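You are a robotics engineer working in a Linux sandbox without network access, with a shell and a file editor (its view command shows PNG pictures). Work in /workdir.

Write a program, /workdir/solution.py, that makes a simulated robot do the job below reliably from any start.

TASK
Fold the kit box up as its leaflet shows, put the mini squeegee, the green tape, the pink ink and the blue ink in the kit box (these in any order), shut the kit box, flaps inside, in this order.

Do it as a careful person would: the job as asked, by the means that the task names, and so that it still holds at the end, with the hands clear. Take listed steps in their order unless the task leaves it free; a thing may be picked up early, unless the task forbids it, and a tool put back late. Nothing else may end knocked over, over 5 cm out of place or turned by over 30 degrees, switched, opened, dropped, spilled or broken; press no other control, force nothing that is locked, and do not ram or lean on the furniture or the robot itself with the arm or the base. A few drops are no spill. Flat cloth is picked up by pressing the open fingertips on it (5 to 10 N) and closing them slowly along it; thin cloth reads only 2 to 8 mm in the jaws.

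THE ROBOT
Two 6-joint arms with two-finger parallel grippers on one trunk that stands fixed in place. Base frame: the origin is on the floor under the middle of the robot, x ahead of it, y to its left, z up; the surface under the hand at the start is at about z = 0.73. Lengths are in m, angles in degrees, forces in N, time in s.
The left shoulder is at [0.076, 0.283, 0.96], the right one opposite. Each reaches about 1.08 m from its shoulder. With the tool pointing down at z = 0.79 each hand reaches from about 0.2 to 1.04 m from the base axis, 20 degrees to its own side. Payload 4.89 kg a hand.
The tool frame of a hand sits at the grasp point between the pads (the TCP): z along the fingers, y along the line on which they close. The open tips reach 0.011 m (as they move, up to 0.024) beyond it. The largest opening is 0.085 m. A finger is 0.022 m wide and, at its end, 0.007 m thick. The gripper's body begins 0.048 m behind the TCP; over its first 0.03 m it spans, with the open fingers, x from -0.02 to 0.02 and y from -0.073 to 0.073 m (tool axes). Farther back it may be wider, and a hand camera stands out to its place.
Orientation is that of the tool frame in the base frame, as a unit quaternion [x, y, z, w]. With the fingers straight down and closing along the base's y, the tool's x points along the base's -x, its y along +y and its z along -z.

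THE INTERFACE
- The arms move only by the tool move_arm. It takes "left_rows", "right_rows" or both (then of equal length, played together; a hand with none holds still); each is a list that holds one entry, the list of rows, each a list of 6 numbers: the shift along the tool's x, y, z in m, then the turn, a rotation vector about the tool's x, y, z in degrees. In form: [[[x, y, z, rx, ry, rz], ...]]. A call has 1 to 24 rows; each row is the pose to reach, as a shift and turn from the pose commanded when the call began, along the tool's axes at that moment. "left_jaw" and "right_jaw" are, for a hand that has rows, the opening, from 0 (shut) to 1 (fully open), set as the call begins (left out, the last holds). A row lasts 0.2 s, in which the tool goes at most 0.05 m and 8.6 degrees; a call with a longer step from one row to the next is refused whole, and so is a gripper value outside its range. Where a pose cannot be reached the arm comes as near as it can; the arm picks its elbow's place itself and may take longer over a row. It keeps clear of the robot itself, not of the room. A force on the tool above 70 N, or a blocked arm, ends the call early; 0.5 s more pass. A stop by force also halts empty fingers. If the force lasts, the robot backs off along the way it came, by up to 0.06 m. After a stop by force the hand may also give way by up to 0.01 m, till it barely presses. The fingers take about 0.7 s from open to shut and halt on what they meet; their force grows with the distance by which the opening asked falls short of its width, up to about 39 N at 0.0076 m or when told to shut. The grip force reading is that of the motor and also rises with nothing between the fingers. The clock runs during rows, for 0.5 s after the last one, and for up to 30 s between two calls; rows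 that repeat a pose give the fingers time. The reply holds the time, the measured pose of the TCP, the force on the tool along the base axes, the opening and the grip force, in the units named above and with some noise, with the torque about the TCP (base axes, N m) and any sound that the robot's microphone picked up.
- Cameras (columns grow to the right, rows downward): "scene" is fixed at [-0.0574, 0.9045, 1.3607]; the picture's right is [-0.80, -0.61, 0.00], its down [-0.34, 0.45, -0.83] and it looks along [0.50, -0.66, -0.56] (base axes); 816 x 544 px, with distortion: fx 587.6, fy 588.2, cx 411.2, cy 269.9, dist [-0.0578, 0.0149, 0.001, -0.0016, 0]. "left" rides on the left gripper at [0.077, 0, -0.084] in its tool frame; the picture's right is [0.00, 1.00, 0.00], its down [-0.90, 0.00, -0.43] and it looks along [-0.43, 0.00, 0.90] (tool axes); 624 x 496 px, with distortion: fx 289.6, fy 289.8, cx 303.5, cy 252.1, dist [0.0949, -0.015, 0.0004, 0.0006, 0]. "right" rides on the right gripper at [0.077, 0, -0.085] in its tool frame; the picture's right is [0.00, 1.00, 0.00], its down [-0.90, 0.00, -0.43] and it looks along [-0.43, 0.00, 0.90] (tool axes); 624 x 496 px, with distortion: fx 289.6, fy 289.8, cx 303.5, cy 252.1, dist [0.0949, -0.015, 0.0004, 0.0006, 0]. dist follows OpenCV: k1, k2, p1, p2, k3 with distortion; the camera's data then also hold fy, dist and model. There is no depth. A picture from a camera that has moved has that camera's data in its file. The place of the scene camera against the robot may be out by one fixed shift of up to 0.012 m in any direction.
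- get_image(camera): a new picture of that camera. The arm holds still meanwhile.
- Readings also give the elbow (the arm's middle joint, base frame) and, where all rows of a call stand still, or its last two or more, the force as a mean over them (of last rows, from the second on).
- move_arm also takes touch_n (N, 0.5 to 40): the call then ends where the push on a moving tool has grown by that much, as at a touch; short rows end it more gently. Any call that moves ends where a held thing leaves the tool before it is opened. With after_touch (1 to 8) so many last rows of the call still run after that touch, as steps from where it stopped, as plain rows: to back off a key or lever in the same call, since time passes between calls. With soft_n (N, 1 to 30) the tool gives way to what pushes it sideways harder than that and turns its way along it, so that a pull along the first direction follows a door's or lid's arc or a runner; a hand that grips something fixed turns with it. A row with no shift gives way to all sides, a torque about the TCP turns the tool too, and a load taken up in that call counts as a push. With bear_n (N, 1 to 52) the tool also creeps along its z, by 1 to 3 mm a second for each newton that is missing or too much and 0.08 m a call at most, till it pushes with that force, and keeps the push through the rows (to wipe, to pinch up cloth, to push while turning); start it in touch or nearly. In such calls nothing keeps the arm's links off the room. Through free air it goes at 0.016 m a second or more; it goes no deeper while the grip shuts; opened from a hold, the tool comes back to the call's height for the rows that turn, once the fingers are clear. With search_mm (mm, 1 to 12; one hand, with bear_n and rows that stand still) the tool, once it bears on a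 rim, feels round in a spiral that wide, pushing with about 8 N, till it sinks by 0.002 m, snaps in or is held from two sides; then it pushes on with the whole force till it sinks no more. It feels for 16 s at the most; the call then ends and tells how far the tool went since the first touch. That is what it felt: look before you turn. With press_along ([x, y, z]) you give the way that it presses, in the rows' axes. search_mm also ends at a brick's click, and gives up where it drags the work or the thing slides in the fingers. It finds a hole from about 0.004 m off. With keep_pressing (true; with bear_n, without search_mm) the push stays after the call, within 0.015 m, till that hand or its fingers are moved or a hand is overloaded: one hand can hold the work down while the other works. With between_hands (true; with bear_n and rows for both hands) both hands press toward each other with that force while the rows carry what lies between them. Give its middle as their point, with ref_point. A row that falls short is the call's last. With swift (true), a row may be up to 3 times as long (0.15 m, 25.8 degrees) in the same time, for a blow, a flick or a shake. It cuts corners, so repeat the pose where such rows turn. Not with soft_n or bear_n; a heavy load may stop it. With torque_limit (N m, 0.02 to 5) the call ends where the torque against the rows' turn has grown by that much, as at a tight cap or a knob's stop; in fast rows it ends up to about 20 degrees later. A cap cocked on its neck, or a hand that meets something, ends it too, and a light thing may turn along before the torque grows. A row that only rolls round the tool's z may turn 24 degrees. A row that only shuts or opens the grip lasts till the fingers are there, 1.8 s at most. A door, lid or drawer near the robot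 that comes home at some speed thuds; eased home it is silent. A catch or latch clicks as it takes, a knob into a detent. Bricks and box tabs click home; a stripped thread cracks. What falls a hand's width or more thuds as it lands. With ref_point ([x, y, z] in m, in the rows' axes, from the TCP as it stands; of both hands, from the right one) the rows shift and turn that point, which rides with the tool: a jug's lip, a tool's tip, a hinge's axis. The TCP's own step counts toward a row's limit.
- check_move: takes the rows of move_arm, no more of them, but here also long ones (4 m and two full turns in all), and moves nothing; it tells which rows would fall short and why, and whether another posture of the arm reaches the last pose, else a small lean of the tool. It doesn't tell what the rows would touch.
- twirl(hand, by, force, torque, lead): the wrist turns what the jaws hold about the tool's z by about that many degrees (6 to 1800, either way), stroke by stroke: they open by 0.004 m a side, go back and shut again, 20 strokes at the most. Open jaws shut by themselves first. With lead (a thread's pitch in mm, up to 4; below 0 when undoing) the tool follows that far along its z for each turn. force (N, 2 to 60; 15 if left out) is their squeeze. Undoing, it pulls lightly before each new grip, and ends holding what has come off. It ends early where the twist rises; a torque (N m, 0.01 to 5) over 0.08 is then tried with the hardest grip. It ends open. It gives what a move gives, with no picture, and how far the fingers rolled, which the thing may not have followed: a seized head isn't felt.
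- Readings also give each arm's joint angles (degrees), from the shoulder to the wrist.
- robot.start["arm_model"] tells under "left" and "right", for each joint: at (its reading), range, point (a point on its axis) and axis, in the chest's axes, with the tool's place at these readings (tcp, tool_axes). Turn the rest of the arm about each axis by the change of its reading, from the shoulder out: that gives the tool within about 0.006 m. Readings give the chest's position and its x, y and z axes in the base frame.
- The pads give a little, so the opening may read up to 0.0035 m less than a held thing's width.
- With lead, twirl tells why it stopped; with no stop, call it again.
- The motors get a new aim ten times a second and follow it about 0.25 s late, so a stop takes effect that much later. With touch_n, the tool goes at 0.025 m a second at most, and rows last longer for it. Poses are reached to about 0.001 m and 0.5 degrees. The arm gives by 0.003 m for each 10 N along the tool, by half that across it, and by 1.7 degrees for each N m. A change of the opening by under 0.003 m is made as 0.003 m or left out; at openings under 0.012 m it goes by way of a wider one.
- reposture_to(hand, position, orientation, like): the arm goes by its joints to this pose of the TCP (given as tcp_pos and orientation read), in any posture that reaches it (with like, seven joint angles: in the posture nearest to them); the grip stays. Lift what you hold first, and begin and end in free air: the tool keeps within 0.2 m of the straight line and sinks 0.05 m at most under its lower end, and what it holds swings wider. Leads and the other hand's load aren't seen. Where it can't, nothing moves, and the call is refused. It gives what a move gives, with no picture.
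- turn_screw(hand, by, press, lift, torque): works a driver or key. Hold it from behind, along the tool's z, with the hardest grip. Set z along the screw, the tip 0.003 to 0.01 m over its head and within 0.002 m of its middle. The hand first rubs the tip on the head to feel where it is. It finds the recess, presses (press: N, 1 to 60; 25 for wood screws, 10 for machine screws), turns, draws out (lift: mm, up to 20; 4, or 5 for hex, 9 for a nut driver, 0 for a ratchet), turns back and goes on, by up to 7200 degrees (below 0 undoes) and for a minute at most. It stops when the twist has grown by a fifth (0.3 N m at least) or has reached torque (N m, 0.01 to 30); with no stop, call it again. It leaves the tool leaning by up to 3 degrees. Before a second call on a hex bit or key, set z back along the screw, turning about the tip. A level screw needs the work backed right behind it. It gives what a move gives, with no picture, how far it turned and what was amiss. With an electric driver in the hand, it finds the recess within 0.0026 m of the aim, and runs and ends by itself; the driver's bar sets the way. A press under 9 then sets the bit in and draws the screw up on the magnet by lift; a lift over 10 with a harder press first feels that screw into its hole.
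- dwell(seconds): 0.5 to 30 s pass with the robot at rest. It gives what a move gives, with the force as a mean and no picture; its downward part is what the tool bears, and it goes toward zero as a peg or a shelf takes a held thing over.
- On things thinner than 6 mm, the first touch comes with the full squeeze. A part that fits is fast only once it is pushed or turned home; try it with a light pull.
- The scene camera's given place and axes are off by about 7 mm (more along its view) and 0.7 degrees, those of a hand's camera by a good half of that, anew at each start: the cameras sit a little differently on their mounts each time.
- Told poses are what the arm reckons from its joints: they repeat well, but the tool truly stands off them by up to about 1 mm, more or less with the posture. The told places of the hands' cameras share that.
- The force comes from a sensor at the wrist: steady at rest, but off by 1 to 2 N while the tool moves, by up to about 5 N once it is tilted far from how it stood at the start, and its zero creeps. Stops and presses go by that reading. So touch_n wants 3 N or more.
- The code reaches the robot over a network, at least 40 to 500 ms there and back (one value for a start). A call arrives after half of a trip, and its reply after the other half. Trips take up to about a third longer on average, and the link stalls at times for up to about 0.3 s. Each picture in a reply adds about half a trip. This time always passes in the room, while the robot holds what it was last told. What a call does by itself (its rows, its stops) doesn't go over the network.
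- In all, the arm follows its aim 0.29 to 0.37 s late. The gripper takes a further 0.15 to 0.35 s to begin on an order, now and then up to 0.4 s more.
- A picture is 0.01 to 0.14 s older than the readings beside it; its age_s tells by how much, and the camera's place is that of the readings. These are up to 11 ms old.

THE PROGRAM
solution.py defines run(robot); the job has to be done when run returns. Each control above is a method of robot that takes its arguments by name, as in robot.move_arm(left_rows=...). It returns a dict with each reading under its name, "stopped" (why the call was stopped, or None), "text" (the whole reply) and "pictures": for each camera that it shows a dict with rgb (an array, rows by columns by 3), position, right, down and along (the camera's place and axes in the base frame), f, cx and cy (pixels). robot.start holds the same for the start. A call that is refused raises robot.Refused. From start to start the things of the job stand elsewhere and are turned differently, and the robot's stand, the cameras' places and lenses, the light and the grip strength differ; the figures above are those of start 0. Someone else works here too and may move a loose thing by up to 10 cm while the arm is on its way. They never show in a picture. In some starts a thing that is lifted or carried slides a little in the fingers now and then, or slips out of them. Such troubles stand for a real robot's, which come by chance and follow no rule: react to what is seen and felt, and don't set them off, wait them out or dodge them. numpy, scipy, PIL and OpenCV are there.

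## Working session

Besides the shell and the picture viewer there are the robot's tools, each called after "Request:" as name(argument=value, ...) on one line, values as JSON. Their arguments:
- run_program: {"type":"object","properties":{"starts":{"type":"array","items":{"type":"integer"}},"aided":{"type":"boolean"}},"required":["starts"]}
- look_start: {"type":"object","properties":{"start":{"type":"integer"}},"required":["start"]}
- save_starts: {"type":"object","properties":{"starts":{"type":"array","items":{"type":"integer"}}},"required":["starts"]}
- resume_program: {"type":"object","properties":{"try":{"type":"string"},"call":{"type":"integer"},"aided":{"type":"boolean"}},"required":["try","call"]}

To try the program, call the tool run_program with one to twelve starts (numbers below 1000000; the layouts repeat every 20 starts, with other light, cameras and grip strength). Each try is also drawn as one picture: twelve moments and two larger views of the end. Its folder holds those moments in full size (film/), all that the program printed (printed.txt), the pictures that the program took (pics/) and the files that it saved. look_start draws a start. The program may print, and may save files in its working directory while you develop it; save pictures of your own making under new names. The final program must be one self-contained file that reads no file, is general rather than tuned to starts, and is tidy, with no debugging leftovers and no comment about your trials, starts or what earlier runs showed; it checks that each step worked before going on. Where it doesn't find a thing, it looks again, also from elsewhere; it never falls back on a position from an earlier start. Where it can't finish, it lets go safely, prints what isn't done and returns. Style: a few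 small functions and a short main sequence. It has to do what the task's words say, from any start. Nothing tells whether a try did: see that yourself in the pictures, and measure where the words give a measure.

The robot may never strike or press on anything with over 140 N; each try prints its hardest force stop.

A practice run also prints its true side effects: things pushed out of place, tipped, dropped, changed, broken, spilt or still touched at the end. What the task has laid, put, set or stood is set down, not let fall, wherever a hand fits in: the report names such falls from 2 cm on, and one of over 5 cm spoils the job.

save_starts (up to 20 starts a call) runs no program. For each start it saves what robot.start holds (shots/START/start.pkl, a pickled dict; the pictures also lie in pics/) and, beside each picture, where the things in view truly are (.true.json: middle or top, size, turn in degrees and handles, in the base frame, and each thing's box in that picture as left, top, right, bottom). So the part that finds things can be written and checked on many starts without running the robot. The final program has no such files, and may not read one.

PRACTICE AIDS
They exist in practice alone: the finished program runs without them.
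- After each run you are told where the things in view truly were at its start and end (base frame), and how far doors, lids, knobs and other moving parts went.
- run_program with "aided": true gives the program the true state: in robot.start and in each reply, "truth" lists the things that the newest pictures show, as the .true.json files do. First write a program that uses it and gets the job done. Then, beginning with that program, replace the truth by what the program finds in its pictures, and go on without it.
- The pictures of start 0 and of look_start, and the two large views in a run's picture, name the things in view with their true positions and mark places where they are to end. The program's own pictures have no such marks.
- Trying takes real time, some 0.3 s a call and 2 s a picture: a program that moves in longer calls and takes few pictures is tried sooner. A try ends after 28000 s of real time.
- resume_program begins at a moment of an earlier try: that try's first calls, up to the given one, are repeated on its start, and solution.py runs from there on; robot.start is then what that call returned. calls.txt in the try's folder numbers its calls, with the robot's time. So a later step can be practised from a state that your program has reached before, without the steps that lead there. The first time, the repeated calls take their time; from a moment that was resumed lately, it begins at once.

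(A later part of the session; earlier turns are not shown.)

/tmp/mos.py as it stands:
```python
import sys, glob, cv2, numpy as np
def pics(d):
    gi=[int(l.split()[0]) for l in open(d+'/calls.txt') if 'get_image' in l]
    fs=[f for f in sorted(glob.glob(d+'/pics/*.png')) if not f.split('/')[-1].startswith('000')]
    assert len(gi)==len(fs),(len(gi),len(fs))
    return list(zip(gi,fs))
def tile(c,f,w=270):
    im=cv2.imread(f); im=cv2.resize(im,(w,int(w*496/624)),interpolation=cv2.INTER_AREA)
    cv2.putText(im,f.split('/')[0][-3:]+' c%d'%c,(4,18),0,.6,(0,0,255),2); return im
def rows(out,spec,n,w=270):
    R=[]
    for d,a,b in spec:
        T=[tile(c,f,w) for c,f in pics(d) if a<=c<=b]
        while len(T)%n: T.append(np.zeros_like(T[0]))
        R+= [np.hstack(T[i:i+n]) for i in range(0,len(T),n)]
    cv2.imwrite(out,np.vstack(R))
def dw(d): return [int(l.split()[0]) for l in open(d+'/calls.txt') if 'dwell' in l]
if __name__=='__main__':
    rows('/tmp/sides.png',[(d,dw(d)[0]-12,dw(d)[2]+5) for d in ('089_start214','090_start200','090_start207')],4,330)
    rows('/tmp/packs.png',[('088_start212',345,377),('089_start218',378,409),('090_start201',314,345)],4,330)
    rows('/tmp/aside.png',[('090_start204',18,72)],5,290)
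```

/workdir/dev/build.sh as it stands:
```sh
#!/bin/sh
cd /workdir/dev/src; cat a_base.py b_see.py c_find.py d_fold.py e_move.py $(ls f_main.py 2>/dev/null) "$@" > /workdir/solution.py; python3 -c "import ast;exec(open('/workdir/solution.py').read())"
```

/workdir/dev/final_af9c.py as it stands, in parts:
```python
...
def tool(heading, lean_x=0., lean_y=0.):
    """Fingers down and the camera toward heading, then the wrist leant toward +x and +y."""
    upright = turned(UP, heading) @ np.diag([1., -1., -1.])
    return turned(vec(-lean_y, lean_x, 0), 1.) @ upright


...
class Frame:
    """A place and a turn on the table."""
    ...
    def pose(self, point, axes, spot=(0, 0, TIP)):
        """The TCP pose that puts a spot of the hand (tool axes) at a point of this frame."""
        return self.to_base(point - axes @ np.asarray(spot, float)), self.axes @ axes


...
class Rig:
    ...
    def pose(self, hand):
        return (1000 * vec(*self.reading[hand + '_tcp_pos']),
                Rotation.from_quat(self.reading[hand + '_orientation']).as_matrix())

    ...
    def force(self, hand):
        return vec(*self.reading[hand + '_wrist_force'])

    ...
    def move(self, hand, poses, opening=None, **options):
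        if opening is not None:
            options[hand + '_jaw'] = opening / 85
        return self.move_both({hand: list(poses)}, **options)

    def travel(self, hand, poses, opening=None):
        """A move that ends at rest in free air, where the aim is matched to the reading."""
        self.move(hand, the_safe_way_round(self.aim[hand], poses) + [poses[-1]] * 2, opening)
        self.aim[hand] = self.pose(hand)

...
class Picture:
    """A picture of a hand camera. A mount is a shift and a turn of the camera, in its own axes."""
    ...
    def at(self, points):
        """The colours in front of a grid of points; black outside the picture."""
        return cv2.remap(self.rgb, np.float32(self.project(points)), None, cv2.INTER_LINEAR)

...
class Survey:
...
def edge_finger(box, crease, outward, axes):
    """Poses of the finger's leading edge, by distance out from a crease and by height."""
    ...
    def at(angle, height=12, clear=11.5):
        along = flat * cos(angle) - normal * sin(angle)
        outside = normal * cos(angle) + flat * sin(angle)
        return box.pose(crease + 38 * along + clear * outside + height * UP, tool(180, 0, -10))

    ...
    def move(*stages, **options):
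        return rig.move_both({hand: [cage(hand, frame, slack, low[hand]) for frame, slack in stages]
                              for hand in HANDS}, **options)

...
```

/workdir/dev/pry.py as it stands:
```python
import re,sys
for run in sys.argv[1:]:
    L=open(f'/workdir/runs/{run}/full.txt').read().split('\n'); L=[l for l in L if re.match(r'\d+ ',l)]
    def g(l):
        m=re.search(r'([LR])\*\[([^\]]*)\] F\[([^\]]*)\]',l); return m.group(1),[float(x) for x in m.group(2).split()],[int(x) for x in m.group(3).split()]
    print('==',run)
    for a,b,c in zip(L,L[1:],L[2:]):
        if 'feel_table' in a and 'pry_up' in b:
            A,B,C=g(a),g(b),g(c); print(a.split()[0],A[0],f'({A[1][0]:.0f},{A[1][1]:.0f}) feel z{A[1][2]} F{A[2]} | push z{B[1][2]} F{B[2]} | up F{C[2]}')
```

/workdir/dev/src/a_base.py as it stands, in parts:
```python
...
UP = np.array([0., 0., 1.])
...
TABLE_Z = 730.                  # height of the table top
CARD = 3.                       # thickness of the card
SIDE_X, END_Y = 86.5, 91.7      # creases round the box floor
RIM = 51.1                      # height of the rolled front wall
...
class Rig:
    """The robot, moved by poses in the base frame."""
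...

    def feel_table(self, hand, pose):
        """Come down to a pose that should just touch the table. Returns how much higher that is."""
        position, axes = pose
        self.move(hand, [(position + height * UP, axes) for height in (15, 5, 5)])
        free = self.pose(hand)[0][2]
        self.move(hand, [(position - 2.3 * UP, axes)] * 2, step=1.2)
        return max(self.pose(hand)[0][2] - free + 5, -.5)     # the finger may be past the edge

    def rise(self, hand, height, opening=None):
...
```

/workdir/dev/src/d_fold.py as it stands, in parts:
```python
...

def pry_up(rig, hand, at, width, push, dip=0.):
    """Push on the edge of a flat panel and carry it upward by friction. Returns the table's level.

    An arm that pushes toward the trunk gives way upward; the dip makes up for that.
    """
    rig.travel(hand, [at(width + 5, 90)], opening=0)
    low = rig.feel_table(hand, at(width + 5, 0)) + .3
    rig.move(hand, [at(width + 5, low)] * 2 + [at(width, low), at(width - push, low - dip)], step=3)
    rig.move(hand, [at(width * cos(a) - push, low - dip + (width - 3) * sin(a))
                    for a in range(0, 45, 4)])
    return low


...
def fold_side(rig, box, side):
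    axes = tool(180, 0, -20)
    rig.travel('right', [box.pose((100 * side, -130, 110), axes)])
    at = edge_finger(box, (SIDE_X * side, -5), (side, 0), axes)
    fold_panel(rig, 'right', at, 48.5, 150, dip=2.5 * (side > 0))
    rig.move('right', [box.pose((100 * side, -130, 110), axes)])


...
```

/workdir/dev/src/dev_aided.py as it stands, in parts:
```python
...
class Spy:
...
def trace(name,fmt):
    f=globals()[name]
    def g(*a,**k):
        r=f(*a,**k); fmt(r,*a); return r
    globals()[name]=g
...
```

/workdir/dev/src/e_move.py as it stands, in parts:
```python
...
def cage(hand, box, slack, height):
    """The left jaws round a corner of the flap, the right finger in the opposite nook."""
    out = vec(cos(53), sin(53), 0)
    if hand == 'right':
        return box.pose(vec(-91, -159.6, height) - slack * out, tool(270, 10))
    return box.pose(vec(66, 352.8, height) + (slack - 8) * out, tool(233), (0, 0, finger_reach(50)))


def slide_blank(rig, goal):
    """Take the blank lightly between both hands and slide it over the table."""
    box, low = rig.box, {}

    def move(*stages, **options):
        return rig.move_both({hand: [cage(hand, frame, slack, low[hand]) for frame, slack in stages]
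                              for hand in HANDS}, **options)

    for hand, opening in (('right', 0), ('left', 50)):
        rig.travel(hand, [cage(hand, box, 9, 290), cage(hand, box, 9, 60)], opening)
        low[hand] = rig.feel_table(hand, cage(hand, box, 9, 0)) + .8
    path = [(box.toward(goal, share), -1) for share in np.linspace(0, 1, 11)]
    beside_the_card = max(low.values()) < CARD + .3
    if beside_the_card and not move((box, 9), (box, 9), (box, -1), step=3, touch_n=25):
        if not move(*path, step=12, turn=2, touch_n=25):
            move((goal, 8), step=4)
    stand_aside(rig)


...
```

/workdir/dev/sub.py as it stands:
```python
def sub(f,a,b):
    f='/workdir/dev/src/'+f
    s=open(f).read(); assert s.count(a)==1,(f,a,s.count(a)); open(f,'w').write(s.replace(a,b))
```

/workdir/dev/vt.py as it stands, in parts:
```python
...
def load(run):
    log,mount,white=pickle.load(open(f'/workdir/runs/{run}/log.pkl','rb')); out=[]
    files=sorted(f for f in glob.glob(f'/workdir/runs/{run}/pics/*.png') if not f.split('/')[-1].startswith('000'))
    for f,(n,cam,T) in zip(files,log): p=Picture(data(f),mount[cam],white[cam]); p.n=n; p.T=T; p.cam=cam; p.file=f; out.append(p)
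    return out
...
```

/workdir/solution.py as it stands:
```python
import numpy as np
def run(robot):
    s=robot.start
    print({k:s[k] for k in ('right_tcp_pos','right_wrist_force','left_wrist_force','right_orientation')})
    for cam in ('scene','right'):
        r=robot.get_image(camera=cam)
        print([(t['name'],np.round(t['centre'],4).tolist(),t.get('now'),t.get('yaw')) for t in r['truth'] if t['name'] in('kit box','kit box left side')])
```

Request:
resume_program(try="090_start200", call=78, aided=true)

```text
start 200: the program ran to its end; ended at 164 s after 2 calls; force stops 0; side effects: kit is still touched; picture: runs/091_start200/film.png
truly, at the start (base frame, m): kit box middle [0.509, 0.303, 0.731], turned 7.0 degrees; mini squeegee middle [0.4, 0.052, 0.739], turned 3.0 degrees; kit box inside top [0.509, 0.305, 0.733], turned 7.0 degrees; pink ink middle [0.477, -0.145, 0.744], turned 95.0 degrees; blue ink middle [0.64, -0.037, 0.744], turned 37.0 degrees; kit box right back ear middle [0.604, 0.431, 0.731], turned to 0.0 degrees (shut 90.0, open 0.0); kit box right lid wing middle [0.58, 0.543, 0.731], turned to 0.0 degrees (shut 90.0, open 0.0); kit box back wall middle [0.495, 0.418, 0.731], turned to -0.0 degrees (shut 90.0, open 0.0); kit box right side middle [0.619, 0.317, 0.731], turned to 0.0 degrees (shut 90.0, open 0.0); box leaflet middle [0.789, 0.256, 0.863], turned -94.0 degrees; kit box lid middle [0.481, 0.527, 0.731], turned to 0.0 degrees (shut 90.0, open 0.0); kit box lid flap middle [0.467, 0.632, 0.731], turned to 0.0 degrees (shut 90.0, open 0.0); kit box left back ear middle [0.385, 0.403, 0.731], turned to 0.0 degrees (shut 90.0, open 0.0); letter i block middle [0.555, -0.3, 0.742], turned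 -110.0 degrees; kit box left lid wing middle [0.38, 0.518, 0.731], turned to 0.0 degrees (shut 90.0, open 0.0); kit box right front ear middle [0.634, 0.2, 0.731], turned to -0.0 degrees (shut 90.0, open 0.0)
truly, at the end (base frame, m): kit box middle [0.385, 0.161, 0.731], turned 0.0 degrees; pink ink middle [0.477, -0.145, 0.744], turned 95.0 degrees; kit box left side middle [0.274, 0.161, 0.732], turned to 0.2 degrees (shut 90.0, open 0.0); kit box right side middle [0.474, 0.16, 0.755], turned to 82.3 degrees (shut 90.0, open 0.0); kit box back wall middle [0.385, 0.276, 0.731], turned to 0.2 degrees (shut 90.0, open 0.0); kit box left front ear middle [0.274, 0.044, 0.732], turned to 0.5 degrees (shut 90.0, open 0.0); kit box front wall middle [0.384, 0.045, 0.732], turned to 0.0 degrees (shut 90.0, open 0.0); kit box right back ear middle [0.476, 0.276, 0.755], turned to -3.7 degrees (shut 90.0, open 0.0); kit box left back ear middle [0.275, 0.276, 0.732], turned to 0.1 degrees (shut 90.0, open 0.0); kit box wall top middle [0.384, 0.017, 0.732], turned to -0.1 degrees (shut 90.0, open 0.0); kit box right front ear middle [0.476, 0.043, 0.755], turned to -3.8 degrees (shut 90.0, open 0.0); kit box inner wall middle [0.384, -0.009, 0.732], turned to 0.1 degrees (shut 90.0, open 0.0); kit box lid middle [0.385, 0.387, 0.732], turned to -0.2 degrees (shut 90.0, open 0.0); kit box left lid wing middle [0.285, 0.39, 0.732], turned to 0.0 degrees (shut 90.0, open 0.0); kit box right lid wing middle [0.486, 0.39, 0.732], turned to 0.0 degrees (shut 90.0, open 0.0); kit box lid flap middle [0.386, 0.493, 0.732], turned to 0.0 degrees (shut 90.0, open 0.0)
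truly, parts that move: kit box right back ear turns from 90 (shut) to 0 (open) degrees: 0 at the start, -16 to 0.1 on the way, -3.7 at the end; kit box right lid wing turns from 90 (shut) to 0 (open) degrees: 0 at the start, 0 to 0 on the way, 0 at the end; kit box back wall turns from 90 (shut) to 0 (open) degrees: -0 at the start, -0 to 0.2 on the way, 0.2 at the end; kit box right side turns from 90 (shut) to 0 (open) degrees: 0 at the start, 0 to 141.9 on the way, 82.3 at the end; kit box lid turns from 90 (shut) to 0 (open) degrees: 0 at the start, -0.2 to 0 on the way, -0.2 at the end; kit box lid flap turns from 90 (shut) to 0 (open) degrees: 0 at the start, 0 to 0 on the way, 0 at the end; kit box left back ear turns from 90 (shut) to 0 (open) degrees: 0 at the start, 0 to 0.1 on the way, 0.1 at the end; kit box left lid wing turns from 90 (shut) to 0 (open) degrees: 0 at the start, 0 to 0 on the way, 0 at the end
{'right_tcp_pos': [0.2613, 0.1488, 0.7851], 'right_wrist_force': [-0.5, -1.4, -0.4], 'left_wrist_force': [-3.7, -0.2, 46.0], 'right_orientation': [0.001, 0.984, 0.175, -0.001]}
[('kit box', [0.385, 0.161, 0.731], None, 0.0), ('kit box left side', [0.274, 0.161, 0.732], 0.2, None)]
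[('kit box', [0.385, 0.161, 0.731], None, 0.0), ('kit box left side', [0.274, 0.161, 0.732], 0.2, None)]
```

Request:
resume_program(try="090_start200", call=77)

```text
start 200: the program crashed; ended at 160 s after 1 calls; force stops 0; side effects: kit is still touched; picture: runs/092_start200/film.png
truly, at the start (base frame, m): kit box middle [0.509, 0.303, 0.731], turned 7.0 degrees; mini squeegee middle [0.4, 0.052, 0.739], turned 3.0 degrees; kit box inside top [0.509, 0.305, 0.733], turned 7.0 degrees; pink ink middle [0.477, -0.145, 0.744], turned 95.0 degrees; blue ink middle [0.64, -0.037, 0.744], turned 37.0 degrees; kit box right back ear middle [0.604, 0.431, 0.731], turned to 0.0 degrees (shut 90.0, open 0.0); kit box right lid wing middle [0.58, 0.543, 0.731], turned to 0.0 degrees (shut 90.0, open 0.0); kit box back wall middle [0.495, 0.418, 0.731], turned to -0.0 degrees (shut 90.0, open 0.0); kit box right side middle [0.619, 0.317, 0.731], turned to 0.0 degrees (shut 90.0, open 0.0); box leaflet middle [0.789, 0.256, 0.863], turned -94.0 degrees; kit box lid middle [0.481, 0.527, 0.731], turned to 0.0 degrees (shut 90.0, open 0.0); kit box lid flap middle [0.467, 0.632, 0.731], turned to 0.0 degrees (shut 90.0, open 0.0); kit box left back ear middle [0.385, 0.403, 0.731], turned to 0.0 degrees (shut 90.0, open 0.0); letter i block middle [0.555, -0.3, 0.742], turned -110.0 degrees; kit box left lid wing middle [0.38, 0.518, 0.731], turned to 0.0 degrees (shut 90.0, open 0.0); kit box right front ear middle [0.634, 0.2, 0.731], turned to -0.0 degrees (shut 90.0, open 0.0)
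truly, at the end (base frame, m): kit box middle [0.385, 0.161, 0.731], turned 0.0 degrees; pink ink middle [0.477, -0.145, 0.744], turned 95.0 degrees; kit box left side middle [0.274, 0.161, 0.732], turned to 0.1 degrees (shut 90.0, open 0.0); kit box right side middle [0.474, 0.16, 0.755], turned to 82.3 degrees (shut 90.0, open 0.0); kit box back wall middle [0.385, 0.276, 0.731], turned to 0.2 degrees (shut 90.0, open 0.0); kit box left front ear middle [0.274, 0.044, 0.732], turned to 0.5 degrees (shut 90.0, open 0.0); kit box front wall middle [0.384, 0.045, 0.732], turned to 0.0 degrees (shut 90.0, open 0.0); kit box left back ear middle [0.274, 0.276, 0.732], turned to 0.1 degrees (shut 90.0, open 0.0); kit box right back ear middle [0.476, 0.276, 0.755], turned to -3.7 degrees (shut 90.0, open 0.0); kit box wall top middle [0.384, 0.017, 0.732], turned to -0.1 degrees (shut 90.0, open 0.0); kit box right front ear middle [0.476, 0.043, 0.755], turned to -3.8 degrees (shut 90.0, open 0.0); kit box inner wall middle [0.384, -0.009, 0.732], turned to 0.1 degrees (shut 90.0, open 0.0); kit box lid middle [0.385, 0.387, 0.732], turned to -0.2 degrees (shut 90.0, open 0.0); kit box left lid wing middle [0.285, 0.39, 0.732], turned to 0.0 degrees (shut 90.0, open 0.0); kit box right lid wing middle [0.486, 0.39, 0.732], turned to 0.0 degrees (shut 90.0, open 0.0); kit box lid flap middle [0.386, 0.493, 0.732], turned to 0.0 degrees (shut 90.0, open 0.0)
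truly, parts that move: kit box right back ear turns from 90 (shut) to 0 (open) degrees: 0 at the start, -16 to 0.1 on the way, -3.7 at the end; kit box right lid wing turns from 90 (shut) to 0 (open) degrees: 0 at the start, 0 to 0 on the way, 0 at the end; kit box back wall turns from 90 (shut) to 0 (open) degrees: -0 at the start, -0 to 0.2 on the way, 0.2 at the end; kit box right side turns from 90 (shut) to 0 (open) degrees: 0 at the start, 0 to 141.9 on the way, 82.3 at the end; kit box lid turns from 90 (shut) to 0 (open) degrees: 0 at the start, -0.2 to 0 on the way, -0.2 at the end; kit box lid flap turns from 90 (shut) to 0 (open) degrees: 0 at the start, 0 to 0 on the way, 0 at the end; kit box left back ear turns from 90 (shut) to 0 (open) degrees: 0 at the start, 0 to 0.1 on the way, 0.1 at the end; kit box left lid wing turns from 90 (shut) to 0 (open) degrees: 0 at the start, 0 to 0 on the way, 0 at the end
{'right_tcp_pos': [0.2353, 0.1485, 0.754], 'right_wrist_force': [-33.2, 0.5, 6.3], 'left_wrist_force': [-2.8, -0.4, 45.7], 'right_orientation': [-0.002, 0.984, 0.175, -0.017]}
Traceback (most recent call last):
  File "solution.py", line 7, in run
    print([(t['name'],np.round(t['centre'],4).tolist(),t.get('now'),t.get('yaw')) for t in r['truth'] if t['name'] in('kit box','kit box left side')])
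                                                                                           ~^^^^^^^^^
KeyError: 'truth'
```

```bash
cd /workdir/dev && python3 pry.py $(cd ../runs; ls -d 083_* ) | grep -E '==|\(-1' 
```

```text
== 083_start60
76 R (-151,-5) feel z-0.1 F[0, 0, 0] | push z1.6 F[-32, 1, 4] | up F[0, 0, -1]
90 R (-151,-4) feel z2.1 F[0, 0, 6] | push z2.4 F[-19, -1, 3] | up F[0, 0, -1]
231 R (-138,215) feel z2.0 F[0, -1, 6] | push z2.4 F[-19, -2, 5] | up F[-16, -3, 7]
== 083_start61
76 R (-150,-5) feel z0.5 F[0, -1, 3] | push z1.2 F[-18, -1, 3] | up F[0, -1, -1]
217 R (-137,215) feel z0.9 F[-1, -1, 3] | push z1.2 F[-18, -3, 3] | up F[0, 1, -1]
== 083_start62
76 R (-151,-4) feel z-0.5 F[-2, 0, 1] | push z1.1 F[-21, -1, 3] | up F[-18, -2, 10]
216 R (-138,215) feel z-0.5 F[-1, 1, 2] | push z1.0 F[-21, -1, 4] | up F[-17, -3, 9]
== 083_start63
106 R (-151,-6) feel z1.8 F[0, -1, 6] | push z2.2 F[-18, 0, 1] | up F[0, 0, -1]
245 R (-138,215) feel z2.0 F[0, -4, 6] | push z1.9 F[-19, 0, 1] | up F[-17, -2, 6]
== 083_start64
124 R (-151,-5) feel z1.9 F[-3, -1, 7] | push z2.0 F[-18, -1, 1] | up F[0, 0, -1]
264 R (-138,215) feel z1.7 F[0, -2, 7] | push z2.1 F[-20, -1, 5] | up F[-17, -2, 7]
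== 083_start65
76 R (-151,-5) feel z1.6 F[-2, -2, 8] | push z2.1 F[-16, 0, 4] | up F[0, 0, 0]
215 R (-137,214) feel z1.7 F[1, -3, 7] | push z2.0 F[-17, -1, 3] | up F[-15, -4, 8]
== 083_start66
124 R (-151,-6) feel z1.3 F[-1, -2, 5] | push z2.0 F[-19, 0, 5] | up F[0, 1, 0]
263 R (-138,216) feel z1.6 F[0, 0, 4] | push z2.0 F[-18, 1, 1] | up F[-15, -2, 7]
== 083_start67
92 R (-150,-5) feel z1.4 F[0, 0, 7] | push z2.0 F[-20, -1, 6] | up F[-1, 1, 0]
233 R (-138,214) feel z1.8 F[0, 0, 8] | push z2.1 F[-21, -2, 6] | up F[-16, -1, 9]
```

```bash
cd /workdir && cp dev/final_af9c.py solution.py && md5sum solution.py && cat dev/margins.py | head -40; cat > /tmp/edge.py <<'EOF'
import sys, glob, json, cv2, numpy as np
sys.path.insert(0,'/tmp'); sys.path.insert(0,'/workdir')
import solution as S
from mos import pics, dw
import os; os.chdir('/workdir/runs')
T=[]
for d in sorted(glob.glob('088_*')+glob.glob('089_*')+glob.glob('090_*'),key=lambda s:s[-3:]):
    c,f=[p for p in pics(d) if p[0]<dw(d)[1]][-1]
    data=json.load(open(f[:-3]+'json')); data['rgb']=cv2.imread(f)[...,::-1]
    P=S.Picture(data,np.zeros(6),(255,255,255))
    X,Y=np.meshgrid(np.arange(205,290,.5),np.arange(-40,360,1.),indexing='ij')
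    im=P.at(np.stack([X,Y,np.full_like(X,730)],-1))
    im=np.uint8(np.clip(im*255/np.percentile(im,95)*.85,0,255))[...,::-1].copy()
    for x in range(210,290,10): cv2.line(im,(0,int((x-205)*2)),(12,int((x-205)*2)),(0,0,255) if x==250 else (0,255,255),1)
    cv2.putText(im,d[-3:],(340,160),0,.6,(0,0,255),2); T.append(im)
cv2.imwrite('/tmp/edge.png',np.vstack([np.hstack(T[i:i+4]) for i in range(0,20,4)]))
EOF
python3 /tmp/edge.py
```

```text
af9c11751750047599a27b8148da21fb  solution.py
import json,glob,numpy as np,pickle,re
exec(open('/workdir/solution.py').read())
from layouts import things
def leaf(s):
    T=things(s)
    if 'box leaflet' in T: return T['box leaflet']
    for f in glob.glob('/workdir/runs/0[5-8]*/log.pkl'):
        if int(re.search(r'start(\d+)',f).group(1))%20==s:
            for n,c,T in pickle.load(open(f,'rb'))[0]:
                if 'box leaflet' in T: return T['box leaflet']
for s in range(20):
    k=things(s)['kit box']; b=Frame(1000*k['centre'][0],1000*k['centre'][1],k['yaw']); l=leaf(s)
    if l is None: l=dict(centre=(2,0),yaw=0,size=(.4,.2))
    L=Frame(1000*l['centre'][0],1000*l['centre'][1],l['yaw']); sz=500*np.array(l['size'][:2])
    def d(p): q=np.abs(L.to_local(p)[:2])-sz; return np.linalg.norm(np.maximum(q,0))+min(q.max(),0)
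    out=[]
    for side in (1,-1):
        n=b.to_base((-91*side,-159.6,0)); c=b.to_base((66*side,352.8,0))
        out.append(f"nook({n[0]:.0f},{n[1]:.0f}) d{d(n):.0f} corner({c[0]:.0f},{c[1]:.0f}) d{d(c):.0f}")
    P=b.to_base(BLANK)
    print(s,f"box({b.origin[0]:.0f},{b.origin[1]:.0f},{b.yaw:.0f}) minx{P[:,0].min():.0f} gap{min(map(d,P)):.0f} | side finger d{min(d(FRONT_SPOT.to_base((150,0,0))),d(LID_SPOT.to_base((140,215,0)))):.0f} |",' || '.join(out))
print(l)
```

View /tmp/edge.png

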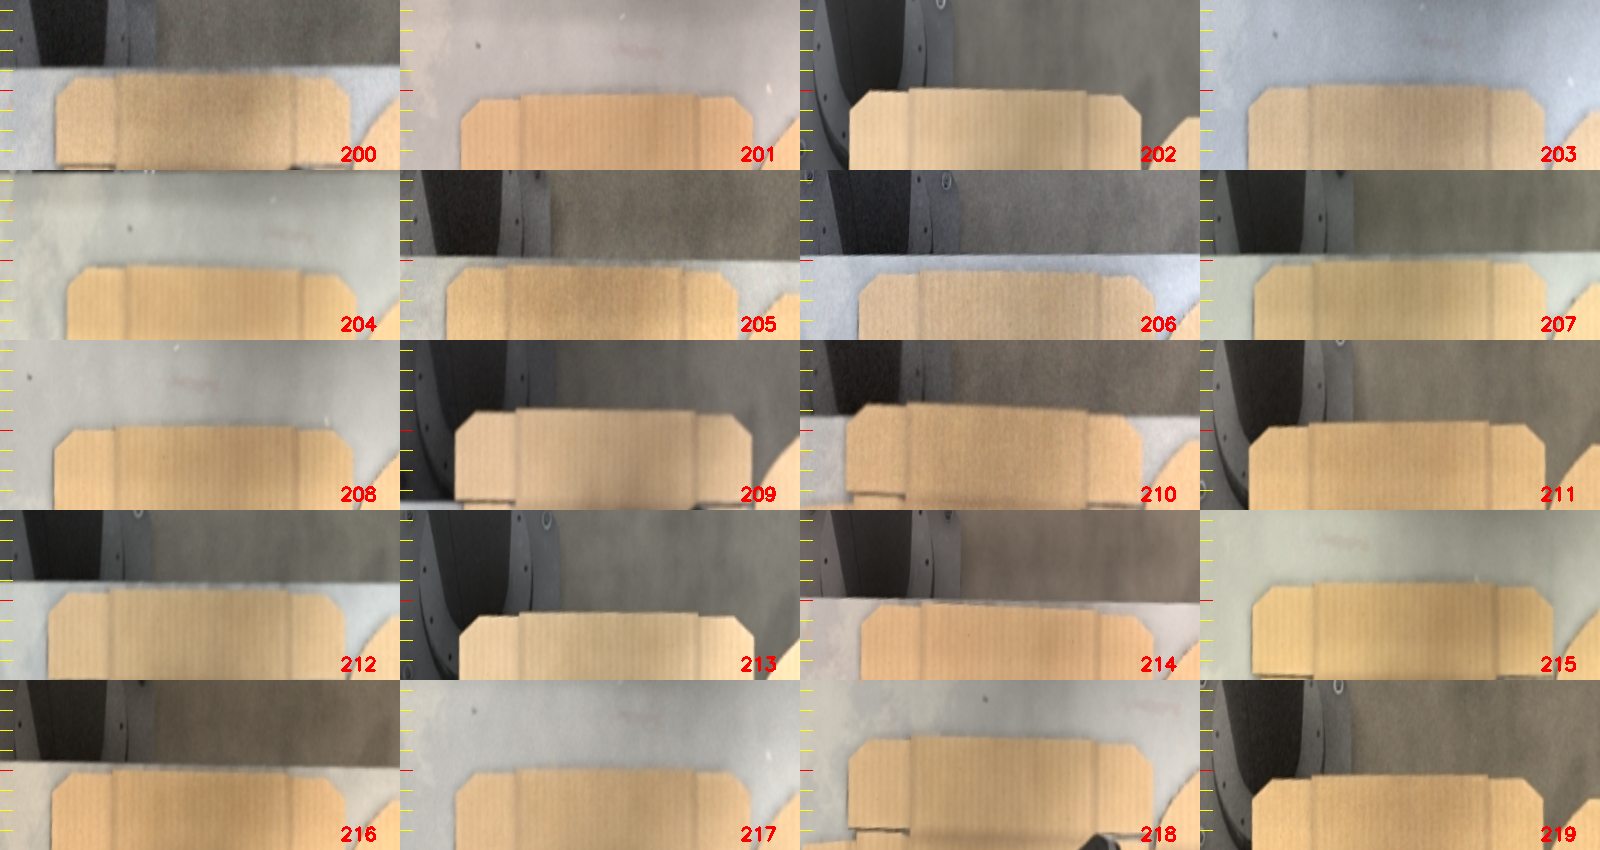

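```bash
cd /workdir/dev && cat > /tmp/run.py <<'EOF'
def raw(rig,hand,pose):
    position, axes = pose
    rig.move(hand, [(position + height * UP, axes) for height in (15, 5, 5)])
    free = rig.pose(hand)[0][2]
    rig.move(hand, [(position - 2.3 * UP, axes)] * 2, step=1.2)
    r=round(rig.pose(hand)[0][2] - free + 5,2), rig.force(hand).round().astype(int).tolist()
    rig.move(hand, [(position + 10 * UP, axes)])
    return r
def run(robot):
    rig=Rig(Spy(robot)); rig.robot.get_image(camera='right')
    k=rig.robot.T['kit box']; box=rig.box=Frame(1000*k['centre'][0],1000*k['centre'][1],k['yaw']); print(box.origin,box.yaw)
    axes = tool(180, 0, -20)
    rig.travel('right', [box.pose((-100, -130, 110), axes)])
    at = edge_finger(box, (-SIDE_X, -5), (-1, 0), axes)
    rig.travel('right', [at(53.5, 90)], opening=0)
    for o in (48.5-8,48.5-15,48.5-25): print('card',o,raw(rig,'right',at(o,CARD)))
    for o in (2,3,3.5,4,4.5,5,5.5,6,7): print('table',o,raw(rig,'right',at(48.5+o,0)))
EOF
./build.sh dev_aided.py /tmp/run.py
```

```text
(no output)
```

Request:
resume_program(try="090_start200", call=72, aided=true)

```text
start 200: the program ran to its end; ended at 208 s after 39 calls; force stops 0; side effects: kit is still touched; picture: runs/093_start200/film.png
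truly, at the start (base frame, m): kit box middle [0.509, 0.303, 0.731], turned 7.0 degrees; mini squeegee middle [0.4, 0.052, 0.739], turned 3.0 degrees; kit box inside top [0.509, 0.305, 0.733], turned 7.0 degrees; pink ink middle [0.477, -0.145, 0.744], turned 95.0 degrees; blue ink middle [0.64, -0.037, 0.744], turned 37.0 degrees; kit box right back ear middle [0.604, 0.431, 0.731], turned to 0.0 degrees (shut 90.0, open 0.0); kit box right lid wing middle [0.58, 0.543, 0.731], turned to 0.0 degrees (shut 90.0, open 0.0); kit box back wall middle [0.495, 0.418, 0.731], turned to -0.0 degrees (shut 90.0, open 0.0); kit box right side middle [0.619, 0.317, 0.731], turned to 0.0 degrees (shut 90.0, open 0.0); box leaflet middle [0.789, 0.256, 0.863], turned -94.0 degrees; kit box lid middle [0.481, 0.527, 0.731], turned to 0.0 degrees (shut 90.0, open 0.0); kit box lid flap middle [0.467, 0.632, 0.731], turned to 0.0 degrees (shut 90.0, open 0.0); kit box left back ear middle [0.385, 0.403, 0.731], turned to 0.0 degrees (shut 90.0, open 0.0); letter i block middle [0.555, -0.3, 0.742], turned -110.0 degrees; kit box left lid wing middle [0.38, 0.518, 0.731], turned to 0.0 degrees (shut 90.0, open 0.0); kit box right front ear middle [0.634, 0.2, 0.731], turned to -0.0 degrees (shut 90.0, open 0.0)
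truly, at the end (base frame, m): kit box middle [0.385, 0.161, 0.731], turned 0.0 degrees; pink ink middle [0.477, -0.145, 0.744], turned 95.0 degrees; kit box left side middle [0.274, 0.161, 0.732], turned to 0.1 degrees (shut 90.0, open 0.0); kit box right side middle [0.475, 0.16, 0.755], turned to 82.2 degrees (shut 90.0, open 0.0); kit box back wall middle [0.385, 0.277, 0.731], turned to 0.2 degrees (shut 90.0, open 0.0); kit box left front ear middle [0.274, 0.044, 0.732], turned to 0.5 degrees (shut 90.0, open 0.0); kit box front wall middle [0.385, 0.045, 0.732], turned to 0.0 degrees (shut 90.0, open 0.0); kit box right back ear middle [0.477, 0.276, 0.755], turned to -3.7 degrees (shut 90.0, open 0.0); kit box left back ear middle [0.275, 0.276, 0.732], turned to 0.2 degrees (shut 90.0, open 0.0); kit box wall top middle [0.385, 0.018, 0.732], turned to -0.1 degrees (shut 90.0, open 0.0); kit box right front ear middle [0.476, 0.043, 0.755], turned to -3.7 degrees (shut 90.0, open 0.0); kit box inner wall middle [0.385, -0.009, 0.732], turned to 0.1 degrees (shut 90.0, open 0.0); kit box lid middle [0.386, 0.387, 0.732], turned to -0.2 degrees (shut 90.0, open 0.0); kit box left lid wing middle [0.285, 0.391, 0.732], turned to -0.0 degrees (shut 90.0, open 0.0); kit box right lid wing middle [0.486, 0.39, 0.732], turned to -0.0 degrees (shut 90.0, open 0.0); kit box lid flap middle [0.386, 0.493, 0.732], turned to 0.0 degrees (shut 90.0, open 0.0)
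truly, parts that move: kit box right back ear turns from 90 (shut) to 0 (open) degrees: 0 at the start, -16 to 0.1 on the way, -3.7 at the end; kit box right lid wing turns from 90 (shut) to 0 (open) degrees: 0 at the start, 0 to 0 on the way, -0 at the end; kit box back wall turns from 90 (shut) to 0 (open) degrees: -0 at the start, -0 to 0.2 on the way, 0.2 at the end; kit box right side turns from 90 (shut) to 0 (open) degrees: 0 at the start, 0 to 141.9 on the way, 82.2 at the end; kit box lid turns from 90 (shut) to 0 (open) degrees: 0 at the start, -0.2 to 0 on the way, -0.2 at the end; kit box lid flap turns from 90 (shut) to 0 (open) degrees: 0 at the start, 0 to 0 on the way, 0 at the end; kit box left back ear turns from 90 (shut) to 0 (open) degrees: 0 at the start, 0 to 0.2 on the way, 0.2 at the end; kit box left lid wing turns from 90 (shut) to 0 (open) degrees: 0 at the start, 0 to 0 on the way, -0 at the end
[384. 161. 730.] 0.0
card 40.5 (np.float64(-0.5), [-1, -2, 4])
card 33.5 (np.float64(-0.1), [-1, 0, 4])
card 23.5 (np.float64(-0.1), [-3, -3, 4])
table 2 (np.float64(0.0), [-3, -3, 7])
table 3 (np.float64(0.0), [-1, -1, 8])
table 3.5 (np.float64(0.3), [-1, -1, 6])
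table 4 (np.float64(-0.3), [-1, 0, 6])
table 4.5 (np.float64(-2.4), [-2, -1, 0])
table 5 (np.float64(-2.4), [-1, 0, 0])
table 5.5 (np.float64(-2.4), [-1, -1, 0])
table 6 (np.float64(-2.2), [-1, -1, 0])
table 7 (np.float64(-2.5), [-2, 0, 0])
```

Request:
resume_program(try="089_start214", call=136, aided=true)

```text
start 214: the program ran to its end; ended at 353 s after 39 calls; force stops 0; side effects: kit is still touched; picture: runs/094_start214/film.png
truly, at the start (base frame, m): kit box middle [0.366, 0.242, 0.731], turned -9.0 degrees; mini squeegee middle [0.51, -0.127, 0.739], turned 101.0 degrees; kit box inside top [0.367, 0.244, 0.733], turned -9.0 degrees; green tape middle [0.472, 0.014, 0.739], turned -103.0 degrees; pink ink middle [0.406, -0.134, 0.744], turned -121.0 degrees; blue ink middle [0.321, -0.065, 0.744], turned -130.0 degrees; box leaflet middle [0.734, 0.358, 0.863], turned -84.0 degrees; kit box right back ear middle [0.493, 0.339, 0.731], turned to 0.0 degrees (shut 90.0, open 0.0); kit box right side middle [0.476, 0.225, 0.731], turned to 0.0 degrees (shut 90.0, open 0.0); kit box right lid wing middle [0.502, 0.453, 0.731], turned to 0.0 degrees (shut 90.0, open 0.0); kit box back wall middle [0.384, 0.357, 0.731], turned to -0.0 degrees (shut 90.0, open 0.0); kit box right front ear middle [0.457, 0.109, 0.731], turned to -0.0 degrees (shut 90.0, open 0.0); kit box lid middle [0.402, 0.466, 0.731], turned to 0.0 degrees (shut 90.0, open 0.0); letter i block middle [0.555, -0.3, 0.742], turned -110.0 degrees; letter p block middle [0.445, -0.305, 0.742], turned -78.0 degrees; kit box front wall middle [0.348, 0.128, 0.731], turned to -0.0 degrees (shut 90.0, open 0.0)
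truly, at the end (base frame, m): kit box middle [0.385, 0.168, 0.731], turned -1.0 degrees; mini squeegee middle [0.51, -0.159, 0.739], turned 90.0 degrees; green tape middle [0.6, 0.013, 0.739], turned -104.0 degrees; blue ink middle [0.321, -0.141, 0.744], turned -130.0 degrees; kit box left side middle [0.274, 0.169, 0.732], turned to 0.1 degrees (shut 90.0, open 0.0); kit box right side middle [0.475, 0.166, 0.755], turned to 82.0 degrees (shut 90.0, open 0.0); kit box back wall middle [0.386, 0.283, 0.731], turned to 0.2 degrees (shut 90.0, open 0.0); kit box left front ear middle [0.273, 0.052, 0.732], turned to 0.4 degrees (shut 90.0, open 0.0); kit box front wall middle [0.383, 0.052, 0.732], turned to 0.0 degrees (shut 90.0, open 0.0); kit box right back ear middle [0.477, 0.281, 0.755], turned to -0.8 degrees (shut 90.0, open 0.0); kit box left back ear middle [0.276, 0.284, 0.732], turned to 0.2 degrees (shut 90.0, open 0.0); kit box right front ear middle [0.473, 0.049, 0.755], turned to -0.8 degrees (shut 90.0, open 0.0); kit box wall top middle [0.383, 0.024, 0.732], turned to -0.2 degrees (shut 90.0, open 0.0); kit box lid middle [0.388, 0.394, 0.732], turned to -0.1 degrees (shut 90.0, open 0.0); kit box right lid wing middle [0.489, 0.396, 0.732], turned to 0.1 degrees (shut 90.0, open 0.0); kit box left lid wing middle [0.287, 0.398, 0.732], turned to 0.0 degrees (shut 90.0, open 0.0)
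truly, parts that move: kit box right back ear turns from 90 (shut) to 0 (open) degrees: 0 at the start, -13.5 to 0.1 on the way, -0.8 at the end; kit box right side turns from 90 (shut) to 0 (open) degrees: 0 at the start, 0 to 141 on the way, 82 at the end; kit box right lid wing turns from 90 (shut) to 0 (open) degrees: 0 at the start, 0 to 0.1 on the way, 0.1 at the end; kit box back wall turns from 90 (shut) to 0 (open) degrees: -0 at the start, -0 to 0.2 on the way, 0.2 at the end; kit box right front ear turns from 90 (shut) to 0 (open) degrees: -0 at the start, -13.5 to -0 on the way, -0.8 at the end; kit box lid turns from 90 (shut) to 0 (open) degrees: 0 at the start, -0.1 to 0 on the way, -0.1 at the end; kit box front wall turns from 90 (shut) to 0 (open) degrees: -0 at the start, -0 to -0 on the way, 0 at the end; kit box inner wall turns from 90 (shut) to 0 (open) degrees: 0 at the start, 0 to 0.3 on the way, 0.2 at the end
[384. 168. 730.] -1.0
card 40.5 (np.float64(0.6), [-1, -2, 7])
card 33.5 (np.float64(0.5), [0, -2, 7])
card 23.5 (np.float64(-0.1), [1, -1, 6])
table 2 (np.float64(0.6), [1, -2, 7])
table 3 (np.float64(0.7), [-1, -3, 8])
table 3.5 (np.float64(0.8), [1, -1, 7])
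table 4 (np.float64(-2.3), [2, 0, 1])
table 4.5 (np.float64(-2.2), [2, -1, 0])
table 5 (np.float64(-2.5), [1, 0, 0])
table 5.5 (np.float64(-2.9), [0, -1, 0])
table 6 (np.float64(-2.3), [2, -1, 0])
table 7 (np.float64(-2.8), [1, 0, 1])
```

```bash
cd /workdir/dev && cat > /tmp/ed.py <<'EOF'
import sys; sys.path.insert(0,'/workdir/dev')
from sub import sub
sub('a_base.py','''    def feel_table(self, hand, pose):
        """Come down to a pose that should just touch the table. Returns how much higher that is."""
''','''    def feel(self, hand, pose):
        """Come down past a pose that should just touch. Returns how much higher the hand stops."""
''')
sub('a_base.py','''        return max(self.pose(hand)[0][2] - free + 5, -.5)     # the finger may be past the edge
''','''        return self.pose(hand)[0][2] - free + 5
''')
sub('a_base.py','''CARD = 3.                       # thickness of the card
''','''LOWEST = -.5                    # how far under that a finger may go while it pushes the card
CARD = 3.                       # thickness of the card
''')
sub('d_fold.py','''def pry_up(rig''','''def table_level(rig, hand, at, width):
    """The level of the table beside a panel; past the table's edge, told by the top of the card."""
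    level = rig.feel(hand, at(width + 5, 0))
    if level < LOWEST - 1:
        rig.move(hand, [at(width + 5, 15)])
        level = rig.feel(hand, at(width - 15, CARD)) + .6
        rig.move(hand, [at(width - 15, 15), at(width + 5, 15)])
    return max(level, LOWEST)


def pry_up(rig''')
sub('d_fold.py','''    low = rig.feel_table(hand, at(width + 5, 0)) + .3
''','''    low = table_level(rig, hand, at, width) + .3
''')
sub('e_move.py','''rig.feel_table(hand, cage(hand, box, 9, 0)) + .8''','''max(rig.feel(hand, cage(hand, box, 9, 0)), LOWEST) + .8''')
EOF
python3 /tmp/ed.py && grep -n feel_table src/*.py; cat > /tmp/run.py <<'EOF'
def run(robot):
    rig=Rig(Spy(robot)); RIG.append(rig); rig.robot.get_image(camera='right')
    k=rig.robot.T['kit box']; box=rig.box=Frame(1000*k['centre'][0],1000*k['centre'][1],k['yaw'])
    trace('table_level',lambda r,*a:print('level',round(r,2)))
    fold_side(rig,box,-1)
    print('\n'.join(FULL[2:13]))
EOF
./build.sh dev_aided.py /tmp/run.py
```

```text
(no output)
```

Request:
resume_program(try="090_start200", call=72, aided=true)

```text
start 200: the program ran to its end; ended at 187 s after 17 calls; force stops 0; side effects: kit is still touched; picture: runs/095_start200/film.png
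truly, at the start (base frame, m): kit box middle [0.509, 0.303, 0.731], turned 7.0 degrees; mini squeegee middle [0.4, 0.052, 0.739], turned 3.0 degrees; kit box inside top [0.509, 0.305, 0.733], turned 7.0 degrees; pink ink middle [0.477, -0.145, 0.744], turned 95.0 degrees; blue ink middle [0.64, -0.037, 0.744], turned 37.0 degrees; kit box right back ear middle [0.604, 0.431, 0.731], turned to 0.0 degrees (shut 90.0, open 0.0); kit box right lid wing middle [0.58, 0.543, 0.731], turned to 0.0 degrees (shut 90.0, open 0.0); kit box back wall middle [0.495, 0.418, 0.731], turned to -0.0 degrees (shut 90.0, open 0.0); kit box right side middle [0.619, 0.317, 0.731], turned to 0.0 degrees (shut 90.0, open 0.0); box leaflet middle [0.789, 0.256, 0.863], turned -94.0 degrees; kit box lid middle [0.481, 0.527, 0.731], turned to 0.0 degrees (shut 90.0, open 0.0); kit box lid flap middle [0.467, 0.632, 0.731], turned to 0.0 degrees (shut 90.0, open 0.0); kit box left back ear middle [0.385, 0.403, 0.731], turned to 0.0 degrees (shut 90.0, open 0.0); letter i block middle [0.555, -0.3, 0.742], turned -110.0 degrees; kit box left lid wing middle [0.38, 0.518, 0.731], turned to 0.0 degrees (shut 90.0, open 0.0); kit box right front ear middle [0.634, 0.2, 0.731], turned to -0.0 degrees (shut 90.0, open 0.0)
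truly, at the end (base frame, m): kit box middle [0.386, 0.161, 0.731], turned 0.0 degrees; mini squeegee middle [0.385, -0.159, 0.739], turned 90.0 degrees; kit box inside top [0.386, 0.162, 0.733], turned 0.0 degrees; green tape middle [0.333, -0.276, 0.739], turned -151.0 degrees; pink ink middle [0.477, -0.145, 0.744], turned 95.0 degrees; blue ink middle [0.64, -0.037, 0.744], turned 37.0 degrees; kit box right side middle [0.476, 0.161, 0.755], turned to 82.2 degrees (shut 90.0, open 0.0); kit box back wall middle [0.386, 0.277, 0.731], turned to 0.2 degrees (shut 90.0, open 0.0); kit box left side middle [0.276, 0.161, 0.732], turned to 0.3 degrees (shut 90.0, open 0.0); kit box front wall middle [0.386, 0.045, 0.732], turned to 0.1 degrees (shut 90.0, open 0.0); kit box left front ear middle [0.276, 0.043, 0.732], turned to 0.5 degrees (shut 90.0, open 0.0); kit box right back ear middle [0.478, 0.276, 0.755], turned to -3.7 degrees (shut 90.0, open 0.0); kit box left back ear middle [0.276, 0.276, 0.732], turned to 0.2 degrees (shut 90.0, open 0.0); kit box wall top middle [0.386, 0.018, 0.732], turned to -0.1 degrees (shut 90.0, open 0.0); kit box right front ear middle [0.478, 0.043, 0.755], turned to -3.7 degrees (shut 90.0, open 0.0); kit box inner wall middle [0.386, -0.009, 0.732], turned to 0.1 degrees (shut 90.0, open 0.0)
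truly, parts that move: kit box right back ear turns from 90 (shut) to 0 (open) degrees: 0 at the start, -3.7 to 0 on the way, -3.7 at the end; kit box right lid wing turns from 90 (shut) to 0 (open) degrees: 0 at the start, 0 to 0 on the way, 0 at the end; kit box back wall turns from 90 (shut) to 0 (open) degrees: -0 at the start, -0 to 0.2 on the way, 0.2 at the end; kit box right side turns from 90 (shut) to 0 (open) degrees: 0 at the start, 0 to 82.3 on the way, 82.2 at the end; kit box lid turns from 90 (shut) to 0 (open) degrees: 0 at the start, 0 to 0 on the way, 0 at the end; kit box lid flap turns from 90 (shut) to 0 (open) degrees: 0 at the start, 0 to 0 on the way, 0 at the end; kit box left back ear turns from 90 (shut) to 0 (open) degrees: 0 at the start, 0 to 0.2 on the way, 0.2 at the end; kit box left lid wing turns from 90 (shut) to 0 (open) degrees: 0 at the start, 0 to 0 on the way, 0 at the end
level 0.1
4 feel L[-0.4 -0.2 6. ] F[-4 -1 46] w44 R*[-151. -5.3 5.9] F[-1 -1 -1] w0
5 feel L[-0.3 -0.2 6. ] F[-4 0 46] w44 R*[-150.6 -5.4 -1.7] F[-2 -1 0] w0
6 table_level L[-0.3 -0.2 6. ] F[-4 0 46] w44 R*[-150.4 -5.3 15.8] F[-1 0 -1] w0
7 feel L[-0.3 -0.2 6. ] F[-4 0 46] w44 R*[-130.7 -5.6 9.6] F[-1 -1 0] w0
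8 feel L[-0.3 -0. 6. ] F[-4 0 46] w44 R*[-131. -5.2 4.1] F[-1 -1 5] w0
9 table_level L[-0.2 -0.1 6. ] F[-3 0 46] w44 R*[-150.8 -5.1 16.1] F[-2 0 0] w0
10 pry_up L[-0.3 -0. 6. ] F[-3 0 45] w44 R*[-149.6 -5.4 1.8] F[-35 -2 8] w0
11 pry_up L[-0.2 -0.1 6. ] F[-3 -1 46] w44 R*[-123.3 -5.5 33.1] F[-2 -1 0] w0
12 fold_panel L[-0.1 -0. 6. ] F[-3 0 47] w44 R*[-150.8 -5.4 2.6] F[-2 -1 0] w0
13 fold_panel L[1.1 0.1 6.2] F[0 0 45] w44 R*[-116.9 -5.5 32.7] F[-2 0 0] w0
14 fold_panel L[1.2 0.1 6.2] F[0 0 46] w44 R*[-65.4 -5. 22.9] F[-1 -1 0] w0
```

Request:
resume_program(try="089_start214", call=136, aided=true)

```text
start 214: the program ran to its end; ended at 327 s after 17 calls; force stops 0; side effects: kit is still touched; picture: runs/096_start214/film.png
truly, at the start (base frame, m): kit box middle [0.366, 0.242, 0.731], turned -9.0 degrees; mini squeegee middle [0.51, -0.127, 0.739], turned 101.0 degrees; kit box inside top [0.367, 0.244, 0.733], turned -9.0 degrees; green tape middle [0.472, 0.014, 0.739], turned -103.0 degrees; pink ink middle [0.406, -0.134, 0.744], turned -121.0 degrees; blue ink middle [0.321, -0.065, 0.744], turned -130.0 degrees; box leaflet middle [0.734, 0.358, 0.863], turned -84.0 degrees; kit box right back ear middle [0.493, 0.339, 0.731], turned to 0.0 degrees (shut 90.0, open 0.0); kit box right side middle [0.476, 0.225, 0.731], turned to 0.0 degrees (shut 90.0, open 0.0); kit box right lid wing middle [0.502, 0.453, 0.731], turned to 0.0 degrees (shut 90.0, open 0.0); kit box back wall middle [0.384, 0.357, 0.731], turned to -0.0 degrees (shut 90.0, open 0.0); kit box right front ear middle [0.457, 0.109, 0.731], turned to -0.0 degrees (shut 90.0, open 0.0); kit box lid middle [0.402, 0.466, 0.731], turned to 0.0 degrees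 (shut 90.0, open 0.0); letter i block middle [0.555, -0.3, 0.742], turned -110.0 degrees; letter p block middle [0.445, -0.305, 0.742], turned -78.0 degrees; kit box front wall middle [0.348, 0.128, 0.731], turned to -0.0 degrees (shut 90.0, open 0.0)
truly, at the end (base frame, m): kit box middle [0.387, 0.168, 0.731], turned -1.0 degrees; mini squeegee middle [0.51, -0.159, 0.739], turned 90.0 degrees; kit box inside top [0.387, 0.169, 0.733], turned -1.0 degrees; green tape middle [0.6, 0.013, 0.739], turned -104.0 degrees; pink ink middle [0.405, -0.141, 0.744], turned -121.0 degrees; blue ink middle [0.321, -0.141, 0.744], turned -130.0 degrees; kit box right side middle [0.477, 0.166, 0.755], turned to 82.0 degrees (shut 90.0, open 0.0); kit box left side middle [0.297, 0.169, 0.755], turned to 82.3 degrees (shut 90.0, open 0.0); kit box back wall middle [0.389, 0.283, 0.731], turned to 0.2 degrees (shut 90.0, open 0.0); kit box left front ear middle [0.295, 0.051, 0.755], turned to -0.9 degrees (shut 90.0, open 0.0); kit box front wall middle [0.385, 0.052, 0.732], turned to 0.0 degrees (shut 90.0, open 0.0); kit box right back ear middle [0.479, 0.282, 0.755], turned to -0.8 degrees (shut 90.0, open 0.0); kit box left back ear middle [0.298, 0.284, 0.755], turned to -0.9 degrees (shut 90.0, open 0.0); kit box wall top middle [0.385, 0.024, 0.732], turned to -0.2 degrees (shut 90.0, open 0.0); kit box right front ear middle [0.476, 0.049, 0.755], turned to -0.9 degrees (shut 90.0, open 0.0); kit box inner wall middle [0.385, -0.003, 0.732], turned to 0.2 degrees (shut 90.0, open 0.0)
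truly, parts that move: kit box right back ear turns from 90 (shut) to 0 (open) degrees: 0 at the start, -0.8 to 0 on the way, -0.8 at the end; kit box right side turns from 90 (shut) to 0 (open) degrees: 0 at the start, 0 to 82 on the way, 82 at the end; kit box right lid wing turns from 90 (shut) to 0 (open) degrees: 0 at the start, 0 to 0 on the way, 0 at the end; kit box back wall turns from 90 (shut) to 0 (open) degrees: -0 at the start, -0 to 0.2 on the way, 0.2 at the end; kit box right front ear turns from 90 (shut) to 0 (open) degrees: -0 at the start, -0.9 to -0 on the way, -0.9 at the end; kit box lid turns from 90 (shut) to 0 (open) degrees: 0 at the start, 0 to 0 on the way, 0 at the end; kit box front wall turns from 90 (shut) to 0 (open) degrees: -0 at the start, -0 to -0 on the way, 0 at the end; kit box left side turns from 90 (shut) to 0 (open) degrees: 0.1 at the start, 0 to 141.4 on the way, 82.3 at the end
level 0.5
4 feel L[2.8 -0.7 6.4] F[-4 0 46] w45 R*[-150.3 -5.7 6.7] F[1 0 1] w0
5 feel L[2.8 -0.7 6.4] F[-3 0 46] w45 R*[-150.7 -5.2 -0.4] F[1 -1 1] w0
6 table_level L[2.8 -0.7 6.4] F[-4 0 46] w45 R*[-150.2 -5.2 16.5] F[1 0 0] w0
7 feel L[2.8 -0.7 6.4] F[-4 0 46] w45 R*[-130.3 -5.5 9.4] F[1 -1 1] w0
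8 feel L[2.8 -0.7 6.4] F[-3 0 46] w45 R*[-130.5 -5.2 4.4] F[-1 -2 6] w0
9 table_level L[2.8 -0.7 6.4] F[-4 0 46] w45 R*[-150. -4.7 16.8] F[1 0 0] w0
10 pry_up L[3.6 -1.1 6.1] F[-2 0 45] w45 R*[-143.2 -5.  2.5] F[-18 -2 3] w0
11 pry_up L[4. -1. 6.1] F[-1 0 45] w45 R*[-122.9 -5.1 34.3] F[1 0 0] w0
12 fold_panel L[4. -1. 6.1] F[-1 0 45] w45 R*[-150.2 -5.3 4.3] F[1 -1 1] w0
13 fold_panel L[4.1 -1. 6.1] F[-1 0 45] w45 R*[-118.8 -5.3 34.5] F[-7 -1 4] w0
14 fold_panel L[4. -1. 6.1] F[-1 -1 45] w45 R*[-66. -4.9 27.9] F[-5 -3 12] w0
```

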